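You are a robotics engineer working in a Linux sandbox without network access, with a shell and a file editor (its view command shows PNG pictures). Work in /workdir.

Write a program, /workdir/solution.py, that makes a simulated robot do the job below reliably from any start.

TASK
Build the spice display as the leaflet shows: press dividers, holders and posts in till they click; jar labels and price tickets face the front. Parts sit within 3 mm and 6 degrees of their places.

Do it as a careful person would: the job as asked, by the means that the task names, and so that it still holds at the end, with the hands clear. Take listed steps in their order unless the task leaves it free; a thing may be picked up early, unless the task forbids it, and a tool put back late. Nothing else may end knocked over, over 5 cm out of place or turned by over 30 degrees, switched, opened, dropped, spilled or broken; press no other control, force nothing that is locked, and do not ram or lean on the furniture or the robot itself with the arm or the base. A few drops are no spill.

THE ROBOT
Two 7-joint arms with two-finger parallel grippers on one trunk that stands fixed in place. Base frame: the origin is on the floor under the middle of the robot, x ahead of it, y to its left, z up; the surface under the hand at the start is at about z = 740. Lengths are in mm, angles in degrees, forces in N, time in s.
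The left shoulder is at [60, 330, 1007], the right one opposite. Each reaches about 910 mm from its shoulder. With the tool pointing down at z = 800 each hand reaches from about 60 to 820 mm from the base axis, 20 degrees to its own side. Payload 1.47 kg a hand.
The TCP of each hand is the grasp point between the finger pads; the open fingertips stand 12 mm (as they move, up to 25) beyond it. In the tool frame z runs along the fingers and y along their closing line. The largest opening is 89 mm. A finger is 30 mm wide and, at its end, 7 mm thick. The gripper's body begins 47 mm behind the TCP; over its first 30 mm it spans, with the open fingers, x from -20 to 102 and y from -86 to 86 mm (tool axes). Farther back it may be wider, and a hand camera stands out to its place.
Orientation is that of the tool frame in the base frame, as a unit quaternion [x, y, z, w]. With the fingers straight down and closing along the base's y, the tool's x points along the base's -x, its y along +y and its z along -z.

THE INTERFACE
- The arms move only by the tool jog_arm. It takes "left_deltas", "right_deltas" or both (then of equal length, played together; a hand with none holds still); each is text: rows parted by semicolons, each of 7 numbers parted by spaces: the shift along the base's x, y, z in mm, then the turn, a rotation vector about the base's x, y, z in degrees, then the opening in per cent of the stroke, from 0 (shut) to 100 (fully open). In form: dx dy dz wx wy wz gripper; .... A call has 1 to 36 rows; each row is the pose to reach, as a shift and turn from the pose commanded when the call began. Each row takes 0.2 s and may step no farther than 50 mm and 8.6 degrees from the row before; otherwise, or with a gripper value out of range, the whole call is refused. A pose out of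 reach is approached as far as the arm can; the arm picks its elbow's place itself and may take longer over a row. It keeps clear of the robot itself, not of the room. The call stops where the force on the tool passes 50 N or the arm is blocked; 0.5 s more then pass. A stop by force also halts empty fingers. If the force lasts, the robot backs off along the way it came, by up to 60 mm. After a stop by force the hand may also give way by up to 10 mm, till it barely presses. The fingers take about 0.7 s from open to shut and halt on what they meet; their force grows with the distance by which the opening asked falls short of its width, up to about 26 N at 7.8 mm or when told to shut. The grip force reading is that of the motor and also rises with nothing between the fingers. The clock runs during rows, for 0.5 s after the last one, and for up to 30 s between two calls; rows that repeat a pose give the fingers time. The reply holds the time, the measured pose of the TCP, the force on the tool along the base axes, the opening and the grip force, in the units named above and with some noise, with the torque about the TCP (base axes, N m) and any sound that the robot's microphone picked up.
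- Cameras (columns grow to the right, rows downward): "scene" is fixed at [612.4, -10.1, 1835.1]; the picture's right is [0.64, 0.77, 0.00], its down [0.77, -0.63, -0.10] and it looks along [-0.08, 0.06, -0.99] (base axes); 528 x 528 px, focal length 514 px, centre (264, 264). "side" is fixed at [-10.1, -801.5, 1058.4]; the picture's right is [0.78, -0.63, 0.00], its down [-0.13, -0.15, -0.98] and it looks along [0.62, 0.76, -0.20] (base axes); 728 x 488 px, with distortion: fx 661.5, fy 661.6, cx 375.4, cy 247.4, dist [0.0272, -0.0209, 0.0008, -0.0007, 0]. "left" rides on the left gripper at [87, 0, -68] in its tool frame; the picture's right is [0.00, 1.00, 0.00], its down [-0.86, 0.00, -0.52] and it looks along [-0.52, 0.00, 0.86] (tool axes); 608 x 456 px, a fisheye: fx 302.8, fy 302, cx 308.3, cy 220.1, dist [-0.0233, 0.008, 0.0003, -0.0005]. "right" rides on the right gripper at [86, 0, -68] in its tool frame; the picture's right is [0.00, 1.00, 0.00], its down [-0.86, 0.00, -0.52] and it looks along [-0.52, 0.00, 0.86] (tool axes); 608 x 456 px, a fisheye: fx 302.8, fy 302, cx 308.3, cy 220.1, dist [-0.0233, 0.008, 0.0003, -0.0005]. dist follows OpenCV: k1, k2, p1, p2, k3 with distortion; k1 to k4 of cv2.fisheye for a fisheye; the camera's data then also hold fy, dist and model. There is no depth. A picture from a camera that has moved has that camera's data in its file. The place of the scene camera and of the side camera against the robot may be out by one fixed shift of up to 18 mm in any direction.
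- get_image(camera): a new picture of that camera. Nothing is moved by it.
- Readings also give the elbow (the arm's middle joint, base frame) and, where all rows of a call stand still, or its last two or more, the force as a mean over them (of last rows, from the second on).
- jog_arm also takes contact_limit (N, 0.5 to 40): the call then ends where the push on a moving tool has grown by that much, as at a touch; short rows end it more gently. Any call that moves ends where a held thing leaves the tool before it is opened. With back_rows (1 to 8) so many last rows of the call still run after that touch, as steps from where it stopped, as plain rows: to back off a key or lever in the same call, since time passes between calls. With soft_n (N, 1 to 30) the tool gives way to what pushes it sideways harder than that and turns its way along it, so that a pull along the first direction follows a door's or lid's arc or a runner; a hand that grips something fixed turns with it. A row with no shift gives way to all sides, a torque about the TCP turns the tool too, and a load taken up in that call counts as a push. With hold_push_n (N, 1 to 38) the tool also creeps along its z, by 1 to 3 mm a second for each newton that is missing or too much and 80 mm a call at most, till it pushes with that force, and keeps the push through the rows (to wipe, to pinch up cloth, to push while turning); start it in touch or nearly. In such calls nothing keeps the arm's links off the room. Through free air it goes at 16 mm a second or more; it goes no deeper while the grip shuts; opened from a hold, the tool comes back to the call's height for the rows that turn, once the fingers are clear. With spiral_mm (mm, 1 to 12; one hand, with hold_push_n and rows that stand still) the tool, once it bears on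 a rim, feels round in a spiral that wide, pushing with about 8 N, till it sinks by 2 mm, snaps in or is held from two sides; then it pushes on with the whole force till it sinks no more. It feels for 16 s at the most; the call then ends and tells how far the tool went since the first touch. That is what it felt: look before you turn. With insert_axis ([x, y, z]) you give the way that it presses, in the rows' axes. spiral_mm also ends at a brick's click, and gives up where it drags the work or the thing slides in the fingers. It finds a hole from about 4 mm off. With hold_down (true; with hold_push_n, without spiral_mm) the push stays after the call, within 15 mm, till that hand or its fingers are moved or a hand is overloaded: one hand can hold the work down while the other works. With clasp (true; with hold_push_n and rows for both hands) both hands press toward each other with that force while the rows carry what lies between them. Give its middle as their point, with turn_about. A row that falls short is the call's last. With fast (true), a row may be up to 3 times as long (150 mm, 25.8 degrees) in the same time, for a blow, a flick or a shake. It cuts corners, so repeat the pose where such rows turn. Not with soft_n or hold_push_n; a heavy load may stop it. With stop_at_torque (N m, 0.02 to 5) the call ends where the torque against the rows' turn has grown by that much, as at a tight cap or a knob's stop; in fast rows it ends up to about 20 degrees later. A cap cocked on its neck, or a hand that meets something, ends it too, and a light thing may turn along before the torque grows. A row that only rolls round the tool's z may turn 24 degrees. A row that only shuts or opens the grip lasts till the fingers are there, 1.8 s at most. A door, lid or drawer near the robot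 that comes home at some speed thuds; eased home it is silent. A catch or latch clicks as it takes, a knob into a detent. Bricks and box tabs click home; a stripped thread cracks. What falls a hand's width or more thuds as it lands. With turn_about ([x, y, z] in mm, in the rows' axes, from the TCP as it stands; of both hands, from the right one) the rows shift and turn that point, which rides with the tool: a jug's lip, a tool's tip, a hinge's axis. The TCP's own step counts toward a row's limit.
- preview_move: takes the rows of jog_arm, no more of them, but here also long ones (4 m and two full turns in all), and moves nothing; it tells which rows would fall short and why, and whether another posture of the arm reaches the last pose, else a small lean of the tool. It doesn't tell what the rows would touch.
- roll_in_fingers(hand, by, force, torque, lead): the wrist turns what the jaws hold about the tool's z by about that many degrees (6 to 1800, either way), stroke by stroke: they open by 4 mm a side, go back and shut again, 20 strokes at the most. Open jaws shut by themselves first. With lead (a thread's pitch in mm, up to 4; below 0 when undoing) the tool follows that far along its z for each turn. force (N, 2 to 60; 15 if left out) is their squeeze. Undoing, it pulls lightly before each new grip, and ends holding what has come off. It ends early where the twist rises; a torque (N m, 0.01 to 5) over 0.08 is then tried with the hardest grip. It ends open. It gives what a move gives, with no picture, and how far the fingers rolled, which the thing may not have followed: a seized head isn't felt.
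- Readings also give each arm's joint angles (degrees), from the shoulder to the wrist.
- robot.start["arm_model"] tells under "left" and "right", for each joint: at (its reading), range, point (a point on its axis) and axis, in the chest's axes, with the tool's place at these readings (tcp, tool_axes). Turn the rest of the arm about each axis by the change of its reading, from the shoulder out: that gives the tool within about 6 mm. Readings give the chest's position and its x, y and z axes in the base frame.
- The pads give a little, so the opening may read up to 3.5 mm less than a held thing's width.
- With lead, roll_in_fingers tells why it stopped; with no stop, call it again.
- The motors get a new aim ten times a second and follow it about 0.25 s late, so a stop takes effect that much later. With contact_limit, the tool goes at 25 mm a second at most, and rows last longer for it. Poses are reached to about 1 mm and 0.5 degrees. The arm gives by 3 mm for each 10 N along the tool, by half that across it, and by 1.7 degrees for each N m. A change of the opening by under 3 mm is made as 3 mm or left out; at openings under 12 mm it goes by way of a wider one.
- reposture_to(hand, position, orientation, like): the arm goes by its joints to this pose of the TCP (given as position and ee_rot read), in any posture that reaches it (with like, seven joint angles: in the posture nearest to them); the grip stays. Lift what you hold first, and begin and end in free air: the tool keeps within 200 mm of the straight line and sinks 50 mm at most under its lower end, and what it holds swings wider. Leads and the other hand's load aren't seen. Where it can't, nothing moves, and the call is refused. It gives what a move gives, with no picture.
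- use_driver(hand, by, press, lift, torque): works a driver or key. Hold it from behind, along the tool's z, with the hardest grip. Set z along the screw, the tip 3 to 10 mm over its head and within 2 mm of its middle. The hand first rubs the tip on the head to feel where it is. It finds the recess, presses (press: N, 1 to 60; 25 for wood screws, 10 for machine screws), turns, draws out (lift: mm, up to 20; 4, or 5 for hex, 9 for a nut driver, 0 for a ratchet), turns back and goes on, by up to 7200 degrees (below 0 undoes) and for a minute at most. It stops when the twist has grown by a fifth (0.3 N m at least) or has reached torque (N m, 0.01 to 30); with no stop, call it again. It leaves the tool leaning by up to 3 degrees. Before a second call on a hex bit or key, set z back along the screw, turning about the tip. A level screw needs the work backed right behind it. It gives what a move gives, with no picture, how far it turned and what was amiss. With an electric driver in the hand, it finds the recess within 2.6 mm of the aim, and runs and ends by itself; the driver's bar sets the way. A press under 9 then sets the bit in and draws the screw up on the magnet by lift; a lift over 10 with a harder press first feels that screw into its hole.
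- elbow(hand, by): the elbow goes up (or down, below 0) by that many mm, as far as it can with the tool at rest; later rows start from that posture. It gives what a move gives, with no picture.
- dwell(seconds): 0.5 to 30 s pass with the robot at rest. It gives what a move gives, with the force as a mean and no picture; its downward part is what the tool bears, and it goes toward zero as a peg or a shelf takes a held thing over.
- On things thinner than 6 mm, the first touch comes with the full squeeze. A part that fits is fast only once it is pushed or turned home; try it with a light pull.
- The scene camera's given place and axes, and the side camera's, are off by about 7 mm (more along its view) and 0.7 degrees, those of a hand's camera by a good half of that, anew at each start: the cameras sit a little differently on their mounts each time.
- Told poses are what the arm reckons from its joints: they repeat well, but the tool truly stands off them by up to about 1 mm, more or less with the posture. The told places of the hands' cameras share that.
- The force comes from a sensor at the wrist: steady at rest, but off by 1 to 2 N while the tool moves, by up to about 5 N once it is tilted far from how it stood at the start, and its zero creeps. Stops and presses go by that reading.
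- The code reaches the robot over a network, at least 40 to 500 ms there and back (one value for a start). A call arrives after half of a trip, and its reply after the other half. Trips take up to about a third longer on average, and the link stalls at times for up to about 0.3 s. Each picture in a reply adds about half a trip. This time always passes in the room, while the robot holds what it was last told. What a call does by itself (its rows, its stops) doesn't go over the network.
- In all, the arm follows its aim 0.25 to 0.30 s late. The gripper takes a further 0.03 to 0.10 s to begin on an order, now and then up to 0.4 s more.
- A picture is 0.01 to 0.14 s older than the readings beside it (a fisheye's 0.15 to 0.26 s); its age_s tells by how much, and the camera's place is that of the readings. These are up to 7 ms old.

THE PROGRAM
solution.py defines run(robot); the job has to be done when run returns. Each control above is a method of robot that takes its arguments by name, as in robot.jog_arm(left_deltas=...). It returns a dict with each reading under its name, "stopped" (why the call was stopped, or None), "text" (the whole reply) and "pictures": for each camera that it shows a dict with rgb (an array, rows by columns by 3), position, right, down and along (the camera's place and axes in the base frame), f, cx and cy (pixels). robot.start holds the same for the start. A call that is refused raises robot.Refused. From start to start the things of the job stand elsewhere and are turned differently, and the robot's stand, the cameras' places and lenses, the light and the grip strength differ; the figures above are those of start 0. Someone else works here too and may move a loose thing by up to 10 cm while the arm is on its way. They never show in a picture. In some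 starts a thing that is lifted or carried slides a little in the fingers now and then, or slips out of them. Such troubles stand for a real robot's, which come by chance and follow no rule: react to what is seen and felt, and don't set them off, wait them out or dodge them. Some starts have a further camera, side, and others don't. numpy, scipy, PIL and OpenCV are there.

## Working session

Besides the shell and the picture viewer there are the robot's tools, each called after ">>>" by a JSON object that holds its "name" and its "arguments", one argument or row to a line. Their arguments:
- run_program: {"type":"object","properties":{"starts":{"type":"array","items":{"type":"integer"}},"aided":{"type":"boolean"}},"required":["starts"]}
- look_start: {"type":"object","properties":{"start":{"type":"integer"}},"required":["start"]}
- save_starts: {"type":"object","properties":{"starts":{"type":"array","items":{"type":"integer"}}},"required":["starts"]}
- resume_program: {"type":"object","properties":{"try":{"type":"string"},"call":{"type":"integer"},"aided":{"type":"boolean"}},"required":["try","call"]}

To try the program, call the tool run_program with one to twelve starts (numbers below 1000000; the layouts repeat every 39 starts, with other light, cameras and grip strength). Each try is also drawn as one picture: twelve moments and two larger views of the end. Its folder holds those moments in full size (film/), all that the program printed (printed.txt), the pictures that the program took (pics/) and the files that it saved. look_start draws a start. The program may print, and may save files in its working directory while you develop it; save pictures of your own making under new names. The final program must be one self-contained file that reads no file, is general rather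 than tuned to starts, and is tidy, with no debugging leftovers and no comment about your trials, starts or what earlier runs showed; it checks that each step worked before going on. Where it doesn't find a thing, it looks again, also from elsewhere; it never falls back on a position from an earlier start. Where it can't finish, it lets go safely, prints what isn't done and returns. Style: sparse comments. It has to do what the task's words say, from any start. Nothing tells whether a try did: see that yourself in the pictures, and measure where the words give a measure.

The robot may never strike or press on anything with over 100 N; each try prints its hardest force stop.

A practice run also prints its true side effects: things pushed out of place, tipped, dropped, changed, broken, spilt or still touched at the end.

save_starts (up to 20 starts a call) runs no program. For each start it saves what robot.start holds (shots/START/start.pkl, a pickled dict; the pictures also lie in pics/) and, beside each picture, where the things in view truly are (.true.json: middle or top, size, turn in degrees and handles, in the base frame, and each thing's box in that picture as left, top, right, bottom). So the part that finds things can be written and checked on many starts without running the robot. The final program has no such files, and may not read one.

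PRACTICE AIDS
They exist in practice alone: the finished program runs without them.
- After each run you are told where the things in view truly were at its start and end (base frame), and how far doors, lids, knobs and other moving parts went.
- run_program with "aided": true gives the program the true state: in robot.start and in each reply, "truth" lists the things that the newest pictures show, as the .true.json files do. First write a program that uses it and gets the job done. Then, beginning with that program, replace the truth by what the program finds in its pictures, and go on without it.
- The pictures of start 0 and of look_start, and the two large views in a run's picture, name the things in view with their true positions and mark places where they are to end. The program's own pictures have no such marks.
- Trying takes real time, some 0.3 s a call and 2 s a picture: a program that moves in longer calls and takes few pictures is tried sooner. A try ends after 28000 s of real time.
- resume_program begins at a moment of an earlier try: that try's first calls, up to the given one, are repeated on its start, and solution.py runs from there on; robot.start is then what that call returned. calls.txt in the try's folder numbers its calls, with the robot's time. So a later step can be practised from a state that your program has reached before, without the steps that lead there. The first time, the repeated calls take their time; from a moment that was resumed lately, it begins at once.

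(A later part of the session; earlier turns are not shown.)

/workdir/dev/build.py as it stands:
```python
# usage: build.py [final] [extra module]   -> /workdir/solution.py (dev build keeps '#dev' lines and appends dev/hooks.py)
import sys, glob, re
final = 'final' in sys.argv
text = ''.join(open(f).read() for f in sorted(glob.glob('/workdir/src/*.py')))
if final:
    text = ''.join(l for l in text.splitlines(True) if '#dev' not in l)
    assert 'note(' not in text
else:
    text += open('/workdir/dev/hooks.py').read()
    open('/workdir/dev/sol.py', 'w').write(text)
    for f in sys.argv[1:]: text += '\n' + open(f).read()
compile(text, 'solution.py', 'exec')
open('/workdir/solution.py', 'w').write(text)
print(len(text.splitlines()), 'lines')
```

```bash
cd /workdir && cat src/f_job.py
```

```text
# ---------------------------------------------------------------- handling

# The axes that may point up when a part is put aside.
STABLE = {'divider': (Y, -Y), 'post': (X,), 'holder': (X, -X), 'ticket': (X, -X), 'jar': (Z, X), 'sign': (Z, X, -X)}


def offset(part, goal):
    """How far the part's lower end is from where the goal has it, and by how many degrees it is turned."""
    foot = [(0, 0, part.shape.lo[2])] if part.kind in ROUND else part.shape.corners[part.shape.corners[:, 2] <= 0]
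    degrees = angle(part.pose[:3, 2], goal[:3, 2]) if part.kind == 'post' else norm(rotvec(part.pose @ inv(goal)))
    return norm(moved(part.pose, foot) - moved(goal, foot)).max(), degrees


def upright(part):
    return part.pose[2, 2] > .9


def entered(part):
    """Whether a part that is to be pressed in has its pegs in the holes already."""
    if part.kind not in PRESSED or part.goal is None:
        return False
    off = (part.pose - part.goal)[:3, 3]
    return upright(part) and norm(off[:2]) < 2.5 and off[2] < 4.5


class Hands(Scene):
    """Takes parts up, passes them from hand to hand and puts them aside."""

    nudges = 0

    def holder_of(self, part):
        return next((arm for arm in self.arms if arm.held is part), None)

    def plan_for(self, part, goals, without=()):
        holding = None
        if arm := self.holder_of(part):
            holding = Stance(arm, Grasp(part.kind, inv(arm.grip), arm.width), part.pose, False)
            holding.cost = holding.extra = 0.0
            holding.grasp.possible = True
        return plan(self.arms, part, goals, [t for t in self.known(part) if t not in without], holding)

    def fetch(self, part, goals, make_way=True):
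        """Brings the part into a hand that can set it down at one of the goals; returns that hand's stance there."""
        for attempt in range(8):
            if part.pose is None:
                self.hunt(part)
            if not self.holder_of(part):
                self.study(part)
            way = self.plan_for(part, goals)
            if way is None and not make_way:
                break
            if way is None:
                self.make_way(part, goals)
                continue
            note('plan', part, part.pose, way.cost, way.pick.arm.side, pt(way.pick.tcp), way.pick.gap, way.place.arm.side, pt(way.place.tcp), way.place.gap)  #dev
            if self.holder_of(part) or self.pick(part, way.pick, attempt > 0):
                if way.meet is not None:
                    self.hand_over(part, way)
                return way.place
        raise Trouble(f'the {part} could not be taken up')

    def pick(self, part, stance, lenient):
        """Takes the part up, unless a last look shows that it has moved."""
        arm, grasp = stance.arm, stance.grasp
        arm.set_gap(stance.gap)
        arm.travel(stance.hover())
        view = arm.look()
        if not self.confirm(part, view, lenient):
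            return False
        self.review([view], part)
        options = [Stance(arm, grasp, part.pose @ flat(0, 0, 0, yaw), False) for yaw in TURNS.get(part.kind, (0,))]
        now = min(options, key=lambda s: norm(rotvec(s.tcp @ inv(stance.tcp))))
        if (norm((now.tcp - stance.tcp)[:3, 3]) > 6 or norm(rotvec(now.tcp @ inv(stance.tcp))) > 16
                or now.judge(self.known(part)) == np.inf):
            return False
        if now.gap != stance.gap:
            arm.set_gap(now.gap)
        arm.line(now.hover())
        part.origin = part.pose
        self.grasp(arm, part, now.tcp, grasp)
        if not entered(part) and arm.feel(now.way * (36 if part.kind == 'post' else 14), 25, 5):
            self.let_go(arm, now.gap, now.way)
            part.lose()
            raise Trouble(f'the {part} would not come up')
        return True

    def grasp(self, arm, part, tcp, grasp):
        start, gap = arm.aim, arm.opening * STROKE / 100
        touched = arm.feel((tcp - start)[:3, 3], 7, 5) and norm((tcp - arm.pose)[:3, 3]) > 3
        if not touched:
            # Both fingers have to bear on the ground, or one of them rides over a thin part.
            if grasp.by_edges and not self.holder_of(part) and abs(part.pose[2, 2]) < .6 and arm.feel(-10 * Z, 3.5, 1):
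                arm.jog([shifted(arm.aim, -4 * Z)] * 3)
            arm.set_gap(0, 3)
        if touched or not max(grasp.width - 4.5, .6) < arm.gap < grasp.width + 2.5:
            missed = f'the fingers did not close on the {part} ({arm.gap:.1f} mm)'
            arm.set_gap(gap, 2)
            arm.line(start)
            if not self.holder_of(part):
                part.lose()
            raise Trouble(missed)
        off = inv(arm.pose) @ tcp
        arm.held, arm.width, arm.sag = part, grasp.width, np.zeros(3)
        arm.grip = pose(off[:3, 3] * (1, 0, 1), turn(Y, rotvec(off)[1])) @ inv(grasp.tcp)
        part.placed, part.views = False, []

    def let_go(self, arm, gap, way):
        """Opens and draws back till the fingertips are clear of the part."""
        part, arm.held = arm.held, None
        arm.set_gap(gap, 3)
        reach = (moved(part.pose, part.shape.corners) @ way).max() - (moved(arm.pose, gripper(round(gap)).corners) @ way).min()
        arm.line(shifted(arm.aim, way * min(reach + 25, 75)), 12)

    def hand_over(self, part, way):
        giver, taker, grasp = way.pick.arm, way.place.arm, way.place.grasp
        if not taker.parked():
            taker.park()
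        giver.travel(way.meet @ inv(giver.grip))
        taker.set_gap(grasp.width + 16)
        taker.travel(backed(part.pose @ grasp.tcp, 55))
        self.measure(giver, [taker.look(), giver.look()])
        taker.line(backed(part.pose @ grasp.tcp, 45))
        self.grasp(taker, part, part.pose @ grasp.tcp, grasp)
        self.let_go(giver, giver.width + 16, -giver.pose[:3, 2])
        giver.park()

    def measure(self, arm, views):
        """Finds how the part sits in the fingers, whose own view comes last; tells whether all of that was seen."""
        part, others, own = arm.held, self.known(arm.held), views[-1]
        start, sight = shifted(part.pose, own.sag - arm.sag), unit(part.centre - own.eye)
        lay = lambda spread, shift: fit(part, views, others, spread, arm.pose[:3, :3], shifted(start, shift))
        best = lay((1, .4, 1, .2, .6, .2), 0)
        for doubt in (1, 3):
            slid = max((lay(doubt * np.array([2, .4, 2.5, .3, 3, .3]), shift) for shift in (0, 3 * sight, -3 * sight, -5 * Z, -10 * Z)),
                       key=lambda result: result[1])
            T, met, length = best = slid if slid[1] > best[1] + .04 else best
            if met > .6 and length > 40:
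                break
        if met < .5 or length < 40:
            return False
        margin = np.inf
        if part.kind == 'jar':
            U, margin = facing_label(part, T, views, others)
            note('label', yaw_of(inv(T) @ U), margin)  #dev
            T = U if margin > CLEAR else T
        elif part.kind == 'ticket' and part.hints:
            T = upright_print(part, T, views, others)[0]
        elif part.kind == 'post' and part.hints:
            U, other, _ = fit(part, views, others, (.5,) * 6, start=T @ pose(115.2 * Z, turn(Y, 180)))
            note('ends', met, other, [view.id for view in views])  #dev
            T = U if other > met + .04 else T
        part.pose, arm.grip, arm.sag = T, inv(arm.pose) @ T, own.sag
        return margin > CLEAR

    def spots(self, part, ups=()):
        """Poses on the mats, clear of all else: the handiest two for each heading and each way up, by default the stable ones."""
        others = [t for t in self.known(part) if t.kind not in FLOORS]
        shoulder = min((arm.shoulder for arm in self.arms), key=lambda point: norm(point - part.centre))
        ups = ups or sorted(STABLE[part.kind], key=lambda up: -up @ (part.pose[2, :3] + 3 * Z))
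        for up, yaw in itertools.product(ups, (0, 90, -90, 180)):
            R, options = turn(Z, yaw) @ (self.base.pose[:3, :3] if up is Z else levelled(part.pose, up)), []
            for mat, x, y in itertools.product(self.mats.values(), range(-110, 111, 22), range(-88, 89, 22)):
                T = pose(moved(mat.pose, (x, y, 0)) - np.r_[(R @ part.shape.centre)[:2], (part.shape.corners @ R[2]).min()], R)
                points = moved(T, part.shape.points[::4])
                if (abs(moved(inv(mat.pose), points)[:, :2]) < mat.shape.hi[:2] - 7).all() and mat.distance(points + 8 * Z, 8) > 7.5:
                    if (room := min(t.distance(points, 70) for t in others)) > 12:
                        options.append((norm((T[:3, 3] - shoulder)[:2]) / 100 - room / 15, T))
            poses = [T for _, T in sorted(options, key=lambda option: option[0])]
            yield from poses[:1] + [T for T in poses if norm((T - poses[0])[:3, 3]) > 70][:1]

    def put_aside(self, part, spot):
        note('aside', part, spot)  #dev
        stance = self.fetch(part, [spot], make_way=False)
        arm = stance.arm
        arm.travel(shifted(stance.where, 20 * Z) @ inv(arm.grip))
        if not arm.feel(-26 * Z, 3, 1.5):
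            arm.feel(-6 * Z, 3, 1)
        self.let_go(arm, stance.gap, Z)
        part.pose = at_rest(part, part.pose, self.known(part), self.table)
        self.confirm(part, arm.look())

    def make_way(self, part, goals):
        """Moves what is in the way, or the part itself, so that the part can then be brought to a goal."""
        nearness = lambda t: min(apart(t, Thing(part.kind, T), 140) for T in (part.pose, *goals))
        near = sorted((t for t in self.known(part) if t in self.parts and nearness(t) < 140), key=nearness)
        loose = [t for t in near if not t.placed and (t.kind in ('jar', 'sign') or not upright(t))]
        if self.clear(part, goals, loose):
            return
        for spot in self.spots(part):
            if self.plan_for(part, [spot]) and plan(self.arms, Thing(part.kind, spot), goals, self.known(part)):
                return self.put_aside(part, spot)
        if self.clear(part, goals, loose + [t for t in near if t.placed and t.kind not in PRESSED]):
            return
        if self.holder_of(part):
            raise Trouble(f'there is no way to bring the {part} to its place')
        # Failing all that, the part is moved into the open just as it lies or leans.
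        for spot in self.spots(part, [part.pose[2, :3]]):
            if self.plan_for(part, [spot]):
                return self.put_aside(part, spot)
        self.nudge(part, goals)

    def clear(self, part, goals, movable):
        """Puts one of the movable things aside, if without them the part could get to a goal; tells whether it did."""
        if not movable or self.holder_of(part) or not self.plan_for(part, goals, movable):
            return False
        rest = [t for t in self.known(part) if t not in movable]
        for blocker in sorted(movable, key=lambda t: not self.plan_for(part, goals, [t]))[:3]:
            for spot in itertools.islice(self.spots(blocker), 8):
                if self.plan_for(blocker, [spot]) and plan(self.arms, part, goals, rest + [Thing(blocker.kind, spot)]):
                    self.put_aside(blocker, spot)
                    return True
        return False

    def shifts(self, part, goals):
        """The free ways to slide a lying part: first those after which it can be taken, then those that gain most room."""
        others, options = self.known(part), []
        there = lambda shift: Thing(part.kind, shifted(part.pose, shift))
        least = [min(apart(part, t), .5) for t in others]
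        for way in heading(yaw_of(self.base.pose) + np.arange(0, 360, 45)):
            for length in range(15, 181, 15):
                x, y, _ = part.centre + length * way - self.base.centre
                if x < -170 or abs(y) > 480 or any(apart(there(length * way + 2 * Z), t) < room for t, room in zip(others, least)):
                    break
                room = sum(apart(there(length * way), t, 40) for t in others if t.kind not in FLOORS or t.pose[2, 3] > part.centre[2])
                far = min(norm((part.centre + length * way - arm.shoulder)[:2]) for arm in self.arms)
                options += [(length / 8 + 2 * max(far - 670, 0) - room, length * way)] * (length % 30 == 0)
        shifts = [shift for _, shift in sorted(options, key=lambda option: option[0])]
        yield from (shift for shift in shifts[:10] if plan(self.arms, there(shift), goals, others))
        yield from RNG.permutation(shifts[:3])

    def fingertips_at(self, tip, way, obstacles):
        """An arm, and a pose from which its shut fingertips can slide that way from the point; None if there is none."""
        for lean, arm, yaw in itertools.product((0, 25, 45), self.nearest_arms(tip), range(0, 360, 45)):
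            R = turn(unit(np.cross(tip - arm.shoulder, Z)), lean) @ tool_axes(180 + yaw)
            T = pose(np.r_[(tip - fingertip(0) * R[:, 2])[:2], tip[2] - (gripper(0).corners @ R[2]).min()], R)
            poses = [shifted(T, way * f + 3 * Z) for f in np.linspace(0, 1, 5)]
            if (all(arm.posture(U) is not None for U in poses[::4])
                    and min(self.room(moved(U, gripper(0).points), obstacles, 3) for U in poses + [shifted(T, 30 * Z)]) > 1.5):
                return arm, T
        return None

    def nudge(self, part, goals):
        """Slides or tips a fallen part out of a tight place with the shut fingertips, from behind or from on top."""
        others, corners = self.known(part), moved(part.pose, part.shape.corners)
        floor = functools.partial(floor_under, things=others, table=self.table)
        ground, top = floor(part.centre), corners[:, 2].max()
        self.nudges += 1
        for shift in () if upright(part) else self.shifts(part, goals):
            behind = part.centre - unit(shift) * (((part.centre - corners) @ unit(shift)).max() + 20)
            pushes = [(np.r_[behind[:2], ground], shift + 10 * unit(shift))]
            if top > ground + 25:
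                pushes.append((np.r_[behind[:2], top - 6], shift + 10 * unit(shift)))
            elif floor(part.centre + shift) == ground:
                pushes.append((np.r_[part.centre[:2], top], shift))
            for tip, way in pushes[::1 if self.nudges % 3 else -1]:
                if found := self.fingertips_at(tip, way, others):
                    note('drag', part, tip, way)  #dev
                    arm, T = found
                    arm.set_gap(0)
                    arm.travel(shifted(T, (top - tip[2] + 20) * Z))
                    arm.feel((T - arm.aim)[:3, 3] + (-6 if floor(tip) == ground else 2) * Z, 3.5, 1.5)
                    if way is shift:
                        arm.jog([shifted(arm.aim, way * f) for f in np.clip(np.linspace(-.2, 1, 36), 0, 1)], hold_push_n=8)
                    else:
                        arm.feel(way, 12, 4)
                    arm.line(shifted(arm.aim, 50 * Z))
                    part.pose = shifted(part.pose, shift)
                    return part.lose()
        part.lose()
        raise Trouble(f'there is no way to grip the {part}')

    def recover(self, trouble=None, keep=None):
        """Frees the hands of all but the part to keep, and takes the free ones out of the way."""
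        for arm in sorted(self.arms, key=lambda arm: not (isinstance(trouble, Slipped) and trouble.arm is arm)):
            with contextlib.suppress(Trouble):
                if isinstance(trouble, Slipped) and trouble.arm is arm and (part := arm.held):
                    arm.held = None
                    part.lose()
                    arm.set_gap(arm.width + 16)
                    arm.feel(40 * Z, 15, 5)
                elif arm.held and arm.held is not keep:
                    self.put_down(arm)
        for arm in self.arms:
            with contextlib.suppress(Trouble):
                if not arm.held and not isinstance(trouble, Slipped):
                    arm.park()

    def put_down(self, arm):
        """Sets what the hand holds on a mat, or failing that on whatever is under it."""
        part = arm.held
        with contextlib.suppress(Trouble):
            for spot in itertools.islice((T for T in self.spots(part) if self.plan_for(part, [T])), 1):
                self.put_aside(part, spot)
        if arm := self.holder_of(part):
            with contextlib.suppress(Slipped):
                any(arm.feel(-90 * Z, 4, 2.5) for _ in range(4))
            self.let_go(arm, arm.width + 12, Z)
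        if part.pose is not None:
            part.lose()


# ---------------------------------------------------------------- the job

# How far above its seat a part first meets what takes it.
ENTRY = {'divider': 8, 'post': 10, 'holder': 8, 'ticket': 18, 'jar': 40, 'sign': 18}
WATCH_FROM = {'divider': 230, 'post': 240, 'holder': 190, 'ticket': 190, 'jar': 230, 'sign': 290}


class Step:
    def __init__(self, name, kind, colour, place):
        self.name, self.kind, self.colour, self.place = name, kind, colour, pose(place)
        self.part = None

    def done(self):
        return bool(self.part and self.part.placed)


class Job(Hands):
    def steps(self):
        """The leaflet's steps in their order."""
        lanes = list(zip(self.lanes, LANES))
        return ([Step(f'divider {i}', 'divider', None, p) for i, p in enumerate(DIVIDER_PLACES, 1)]
                + [Step(f'post {i}', 'post', None, p) for i, p in enumerate(POST_PLACES, 1)]
                + [Step(f'holder {i}', 'holder', None, (HOLDER_X, y, 0)) for i, y in enumerate(LANES, 1)]
                + [Step(f'{colour} ticket', 'ticket', colour, (HOLDER_X, y, TICKET_Z)) for colour, y in lanes]
                + [Step(f'{row} {colour} jar', 'jar', colour, (x, y, 0))
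                   for row, x in zip(('back', 'front'), JAR_ROWS) for colour, y in (lanes[1], lanes[0], lanes[2])]
                + [Step('sign', 'sign', None, SIGN_PLACE)])

    def install(self, step):
        note('STEP', step.name, DEV['t'], DEV['calls'], time.process_time(), time.time() - DEV['wall'])  #dev
        for arm in self.arms:
            arm.barred = []
        for left in range(8)[::-1]:
            try:
                step.part = step.part or self.choose(step)
                step.part.goal = self.base.pose @ step.place
                stance = self.fetch(step.part, [step.part.goal])
                place = inv(self.base.pose) @ stance.where
                self.seat(stance.arm, place, stance.gap)
                if not step.done():
                    self.inspect(stance.arm, step.part, place, .7 if left > 4 else 1)
            except Trouble as trouble:
                note('TROUBLE', trouble)  #dev
                self.recover(trouble, step.part if left % 2 else None)
                if not left and not step.done():
                    raise
            if step.done():
                return

    def choose(self, step):
        """Of the parts that would do, the easiest."""
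        spare = [t for t in self.parts if (t.kind, t.colour) == (step.kind, step.colour) and not t.placed]
        if len(spare) == 1:
            return spare[0]
        ways = [t.pose is not None and self.plan_for(t, [self.base.pose @ step.place]) for t in spare]
        return spare[int(np.argmin([way.cost if way else 99 for way in ways]))]

    def observe(self, arm, part, place, height, again=0):
        """Both hands' views of the part; the free hand looks along the line on which the fingers close, if it can."""
        goal = self.base.pose @ place
        azimuths = np.degrees(np.arctan2(*arm.pose[1::-1, 1])) + np.array([0, 180])
        if part.kind == 'jar':
            azimuths = yaw_of(goal) + np.array([125, -125])
        elif part.kind == 'ticket' and part.hints:
            azimuths = yaw_of(goal) + np.array([180])
        points = np.outer((-.95, -.8, .8, .95), part.shape.hi * (1, 1, 0)) + height * Z
        view = arm.other.watch(moved(goal, (0, 0, 30)), azimuths + (0, 40, -40)[again % 3], 38, WATCH_FROM[part.kind], 75,
                               again > 0, part, points)
        return self.anchor([view for view in (view, arm.look()) if view])

    def over(self, place, height):
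        return shifted(self.base.pose @ place, height * Z)

    def align(self, arm, place):
        """Brings the held part just over its place, as both hands' cameras see it."""
        part, misses = arm.held, 0
        for i in range(4):
            height = ENTRY[part.kind] + (6 if i else 11)
            goal = self.over(place, height) @ inv(arm.grip)
            near = norm((goal - arm.aim)[:2, 3]) < 12 and norm(rotvec(goal @ inv(arm.aim))) < 12
            (arm.line if near else arm.travel)(goal)
            views = self.observe(arm, part, place, 18 * (part.kind == 'jar'), misses)
            seen = len(views) > 1 and self.measure(arm, views)
            distance, degrees = offset(part, self.over(place, height))
            note('align', i, part.pose, distance, degrees, seen, [view.id for view in views])  #dev
            if degrees > 10:
                raise Trouble(f'the {part} has turned in the fingers')
            if seen and distance < 2.5 and degrees < 2.5:
                break
            misses += not seen
        arm.line(self.over(place, ENTRY[part.kind] + 3) @ inv(arm.grip))

    def seat(self, arm, place, gap):
        """Lowers the held part into its place, presses it till it clicks if it is of that kind, and lets go."""
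        part, pressed = arm.held, arm.held.kind in PRESSED
        height = lambda: part.pose[2, 3] - self.over(place, 0)[2, 3]
        for attempt in range(4):
            if attempt or not entered(part):
                self.align(arm, place)
            clicks = self.clicks
            if attempt and part.kind != 'jar':
                arm.jog([arm.aim] * 3, hold_push_n=30 if pressed else 8, spiral_mm=2 + attempt, insert_axis=[0, 0, -1])
            elif pressed:
                arm.feel(-(height() + 30) * Z, 30, 1.5)
            else:
                arm.feel(-(height() + .8) * Z, 4, 1.5)
            home = self.clicks > clicks if pressed else height() < 7
            note('seat', part, home, part.pose, self.over(place, 0))  #dev
            # A pressed part that resists a light pull is fast, even if no click was heard.
            if home or arm.feel((ENTRY[part.kind] + 10 - height()) * Z, 6, 2) and pressed and height() < 3:
                # As the hand gives way after a press it can draw the part up again.
                for _ in range(3 * pressed):
                    arm.feel(-25 * Z, 24, 1.5)
                    if arm.force[2] > -2.5:
                        break
                part.pose, part.placed = self.over(place, 0), pressed
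                return self.let_go(arm, gap, Z)
        raise Trouble(f'the {part} would not go in')

    def inspect(self, arm, part, place, leeway):
        """Checks by sight that a part that was set down is within that share of the allowed 3 mm and 6 degrees."""
        for again in range(3):
            views, others = self.observe(arm, part, place, .7 * part.shape.hi[2], again), self.known(part)
            seen = Sighting(Blotch(part, views, others), others, self.over(place, 0), (2, 2, .3, .4, .4, 2))
            if seen.worth > (.75 if part.kind == 'ticket' else .55):
                part.pose, part.views = seen.pose, views
                break
        else:
            part.lose()
            self.hunt(part)
        if part.kind == 'jar':
            T, margin = facing_label(part, part.pose, part.views, others)
            part.pose = T if margin > CLEAR else part.pose @ flat(0, 0, 0, label_end(part.pose, part.views, others))
        else:
            leeway = 1.3
        distance, degrees = offset(part, self.over(place, 0))
        note('inspect', part, part.pose, distance, degrees, seen.worth, [view.id for view in views])  #dev
        if distance > 3 * leeway or degrees > 6 * leeway:
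            raise Trouble(f'the {part} is off its place')
        part.placed = True

    def audit(self, steps):
        """Looks from all round whether the parts of these steps, which stand loose, are still in their places."""
        views = self.surround(self.base.centre, 270, 40)
        for step in steps:
            part, others = step.part, self.known(step.part)
            blotch = Blotch(part, views, others)
            seen = max((Sighting(blotch, others, part.pose, (s, s, .5, .5, .5, 2)) for s in (1.5, 6)), key=lambda s: s.worth)
            if seen.length < 100:
                continue
            part.pose, part.views = seen.pose, views
            if not self.read_print(part):
                part.pose = seen.pose
            distance, degrees = min(offset(part, self.over(step.place @ flat(0, 0, 0, yaw), 0)) for yaw in TURNS.get(part.kind, (0,)))
            note('checked', part, seen.worth, seen.length, distance, degrees, [view.id for view in views])  #dev
            if seen.worth < .5 or distance > 3.5 or degrees > 9:
                note('audit', part)  #dev
                part.lose()

    def build(self, steps):
        """Takes the steps in their order, and again those whose parts turn out to have been disturbed."""
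        pending = lambda: [step for step in steps if not step.done()]
        for _ in range(len(steps) + 12):
            step = pending()[0]
            self.install(step)
            if step.kind not in PRESSED and all(other.kind != step.kind for other in pending()):
                self.audit([step for step in steps if step.done() and step.kind not in PRESSED])
            if not pending():
                return
        raise Trouble('the parts do not stay in their places')


def run(robot):
    job, steps = Job(robot), []
    try:
        for twist in (0, 15, -15):
            try:
                job.survey(twist)
                break
            except Trouble as trouble:
                note('TROUBLE', trouble)  #dev
                job.recover()
                if twist < 0:
                    raise
        steps = job.steps()
        job.build(steps)
        print('The display is built.')
    except Exception as trouble:
        note('CRASH' * (not isinstance(trouble, Trouble)), __import__('traceback').format_exc())  #dev
        print(f'Stopped: {trouble}. Not done:', ', '.join(step.name for step in steps if not step.done()) or 'all steps')
    finally:
        DEV['until'] = 1e9  #dev
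        job.recover()
        note('END', DEV['t'], DEV['calls'], time.process_time(), time.time() - DEV['wall'])  #dev
        job.overview()  #dev
```

```bash
cd /workdir && ls runs/023_start84/pics/*.png | sed 's/.*\///' | awk -F_ '$1>=216' | tr '\n' ' '; sed -n 215,330p runs/023_start84/calls.txt | awk '{printf "%s:%s:%s ", $1,$2,substr($4,1,3)}'; python3 - <<'E'
import glob, cv2, numpy as np
fs=[f for f in sorted(glob.glob('/workdir/runs/023_start84/pics/*.png')) if int(f.split('/')[-1][:3])>=217 and 'right' in f][:20]
ims=[]
for f in fs:
    im=cv2.imread(f); im=cv2.resize(im,(400,300)); cv2.putText(im,f.split('/')[-1],(5,20),0,.6,(0,255,255),2); ims.append(im)
while len(ims)%4: ims.append(np.zeros_like(ims[0]))
cv2.imwrite('/workdir/view/s.png',np.vstack([np.hstack(ims[i:i+4]) for i in range(0,len(ims),4)]))
E
```

```text
216_left.png 217_right.png 225_right.png 237_right.png 239_right.png 243_right.png 245_right.png 248_right.png 258_right.png 260_right.png 263_right.png 266_right.png 269_right.png 278_right.png 281_right.png 284_right.png 287_right.png 291_right.png 299_right.png 302_right.png 306_right.png 308_right.png 311_right.png 321_right.png 323_right.png 326_right.png 328_right.png 331_right.png 340_right.png 343_right.png 346_right.png 349_right.png 353_right.png 361_right.png 364_right.png 367_right.png 369_right.png 373_right.png 215:566.3:jog 216:571.6:jog 217:571.7:get 218:574.3:jog 219:574.3:get 220:579.8:jog 221:583.2:jog 222:583.3:get 223:588.2:jog 224:588.3:get 225:601.5:jog 226:604.2:jog 227:604.2:get 228:605.7:jog 229:608.1:jog 230:609.8:jog 231:611.1:jog 232:612.8:jog 233:616.6:jog 234:622.0:jog 235:622.1:get 236:627.6:jog 237:632.0:jog 238:632.1:get 239:637.5:jog 240:640.9:jog 241:641.0:get 242:643.0:rep 243:647.8:jog 244:647.8:get 245:662.3:jog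 246:664.4:jog 247:664.5:get 248:666.0:jog 249:668.4:jog 250:670.0:jog 251:671.6:jog 252:673.2:jog 253:677.1:jog 254:682.5:jog 255:682.5:get 256:688.0:jog 257:692.0:jog 258:692.1:get 259:697.5:jog 260:701.0:jog 261:701.0:get 262:705.8:jog 263:705.8:get 264:719.4:jog 265:721.6:jog 266:721.7:get 267:723.0:jog 268:724.0:jog 269:726.4:jog 270:728.2:jog 271:729.8:jog 272:731.4:jog 273:735.3:jog 274:740.9:jog 275:740.9:get 276:743.5:jog 277:743.5:get 278:749.0:jog 279:752.5:jog 280:752.5:get 281:757.3:jog 282:757.4:get 283:769.3:jog 284:771.8:jog 285:771.8:get 286:773.3:jog 287:775.7:jog 288:777.3:jog 289:778.7:jog 290:780.3:jog 291:784.2:jog 292:789.1:jog 293:789.2:get 294:794.7:jog 295:798.7:jog 296:798.8:get 297:804.2:jog 298:807.6:jog 299:807.7:get 300:809.5:rep 301:814.2:jog 302:814.3:get 303:827.5:jog 304:829.5:jog 305:829.6:get 306:831.0:jog 307:833.4:jog 308:835.0:jog 309:836.5:jog 310:838.1:jog 311:841.9:jog 312:847.1:jog 313:847.1:get 314:852.5:jog 315:856.6:jog 316:856.6:get 317:862.1:jog 318:865.5:jog 319:865.6:get 320:870.4:jog 321:870.5:get 322:882.6:jog 323:884.7:jog 324:884.7:get 325:886.2:jog 326:888.6:jog 327:890.2:jog 328:891.6:jog 329:893.2:jog 330:897.1:jog 
```

View /workdir/view/s.png

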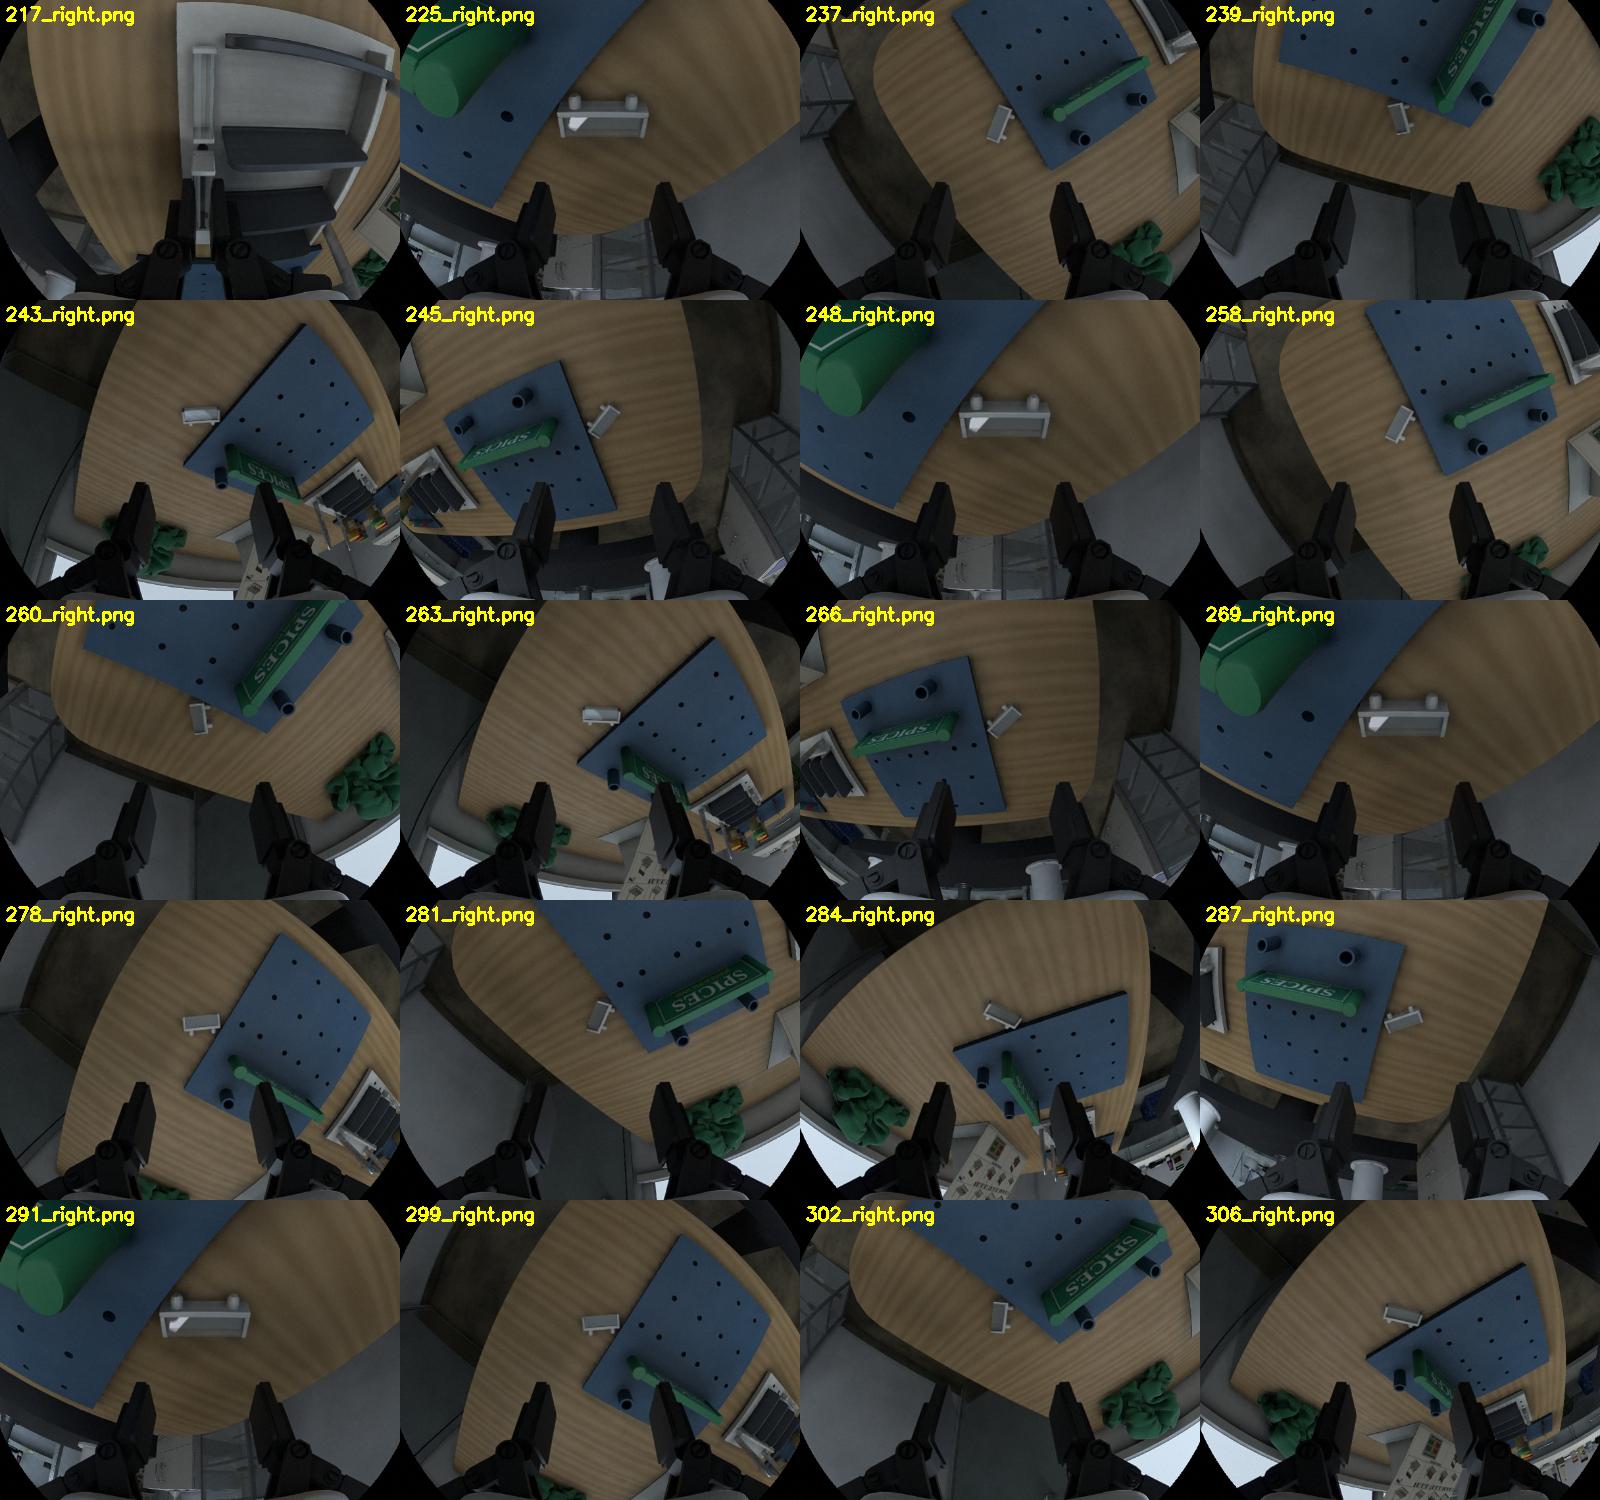

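```bash
cd /workdir && python3 dev/build.py && cat dev/hooks.py
```

```text
2372 lines


# ---------------------------------------------------------------- development hooks
import os, pickle, time, copy
DEV = dict(n=0, calls=0, truth=None, t=0, on=os.path.basename(os.getcwd()) != 'workdir', rig=None, wall=time.time())
np.set_printoptions(suppress=True, linewidth=200)


def log(*a):
    if DEV['on']:
        with open('log.txt', 'a') as f:
            print(*a, file=f)
    elif DEV.get('echo'):
        print(*a)


def ps(T):
    if T is None: return 'None'
    return '(%.1f %.1f %.1f y%.1f t%.1f)' % (*T[:3, 3], yaw_of(T), angle(T[:3, 2], Z))


def pt(T):
    return '(%.1f %.1f %.1f y%.0f t%.0f)' % (*T[:3, 3], np.degrees(np.arctan2(-T[0, 1], T[1, 1])), angle(T[:3, 2], -Z))


def freeze(things):
    return [(t.kind, t.colour, None if t.pose is None else t.pose.copy(), t.placed) for t in things]


class Skip(Exception):
    pass


STEP_LIMIT, RUN_LIMIT = 450, 2300


def note(what, *a):
    if what == 'STEP':
        DEV['until'] = DEV['t'] + STEP_LIMIT
        if DEV['t'] > RUN_LIMIT and DEV['on']: raise Trouble('dev time limit')
    if what == 'call':
        rig, control, arguments, reply = a
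        DEV['calls'] += 1; DEV['t'] = reply['t']; DEV['rig'] = rig
        side = arguments.get('hand') or ('left' if 'left_deltas' in arguments else 'right' if 'right_deltas' in arguments else None)
        extra = [l for l in reply['text'].split('\n') if l and not l.startswith(('left_', 'right_', 'chest', 't:', 'left joints', 'right joints', 'stopped'))]
        opts = {k: v for k, v in arguments.items() if 'deltas' not in k and k not in ('hand', 'position', 'orientation', 'like')}
        for arm in rig.arms:
            if arm.side == side or side is None and arm.held:
                log('  #%d t%.0f %s %s %s F%s g%.1f q%s' % (DEV['calls'], reply['t'], control[:3], arm.side[0], pt(arm.pose), arm.force.round(1), arm.gap,
                    np.degrees(arm.q).round().astype(int).tolist()), ' '.join(map(str, opts.values())), (reply['stopped'] or '').split('; the comm')[0].replace('the force on the tool changed by as much as was asked', 'touch').replace('stopped in ', ''), ' '.join(extra))
        if DEV['on'] and DEV['t'] > DEV.get('until', 1e9):
            for arm in rig.arms: arm.aim = arm.pose
            DEV['until'] = 1e9; raise Skip('dev step limit')
    elif what == 'look':
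        arm, view = a
        view.id = DEV['n']; DEV['n'] += 1; DEV['calls'] += 1
        if not DEV['on']: return
        rig = arm.rig if isinstance(arm, Arm) else arm
        name = arm.side if isinstance(arm, Arm) else 'scene'
        d = {k: v for k, v in view.__dict__.items() if k not in ('blockers', 'rgb')}
        d.update(jpg=cv2.imencode('.png', view.rgb)[1], name=name, things=freeze(rig.things), truth=DEV['truth'], table=rig.table,
                 arms=[(x.pose, x.q, x.gap, x.held and rig.things.index(x.held)) for x in rig.arms])
        pickle.dump(d, open('v%03d.pkl' % view.id, 'wb'))
        log('  #%d view %d %s eye %s' % (DEV['calls'], view.id, name, view.eye.round()))
    else:
        if what == 'best' and DEV['on']: pickle.dump((a[0].hints, a[0].last), open('h%03d.pkl' % a[3][-1], 'wb'))
        log(what, *[ps(x) if isinstance(x, np.ndarray) and x.shape == (4, 4) else np.round(x, 2) if isinstance(x, (np.ndarray, float)) else str(x) for x in a])


def _picture(self, camera):
    reply = self.robot.get_image(camera=camera)
    DEV['truth'] = reply.get('truth')
    return reply['pictures'][camera]


Rig.picture = _picture

_install = Job.install


def _dev_install(self, step):
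    try:
        _install(self, step)
    except (Skip, Trouble) as trouble:
        if 'dev time' in str(trouble) or not DEV['on']: raise
        DEV['until'] = 1e9
        print('Not done:', step.name, trouble); log('SKIP', step.name, trouble)
        self.recover(trouble)
        step.done, step.kind = (lambda: True), 'divider'


Job.install = _dev_install
```

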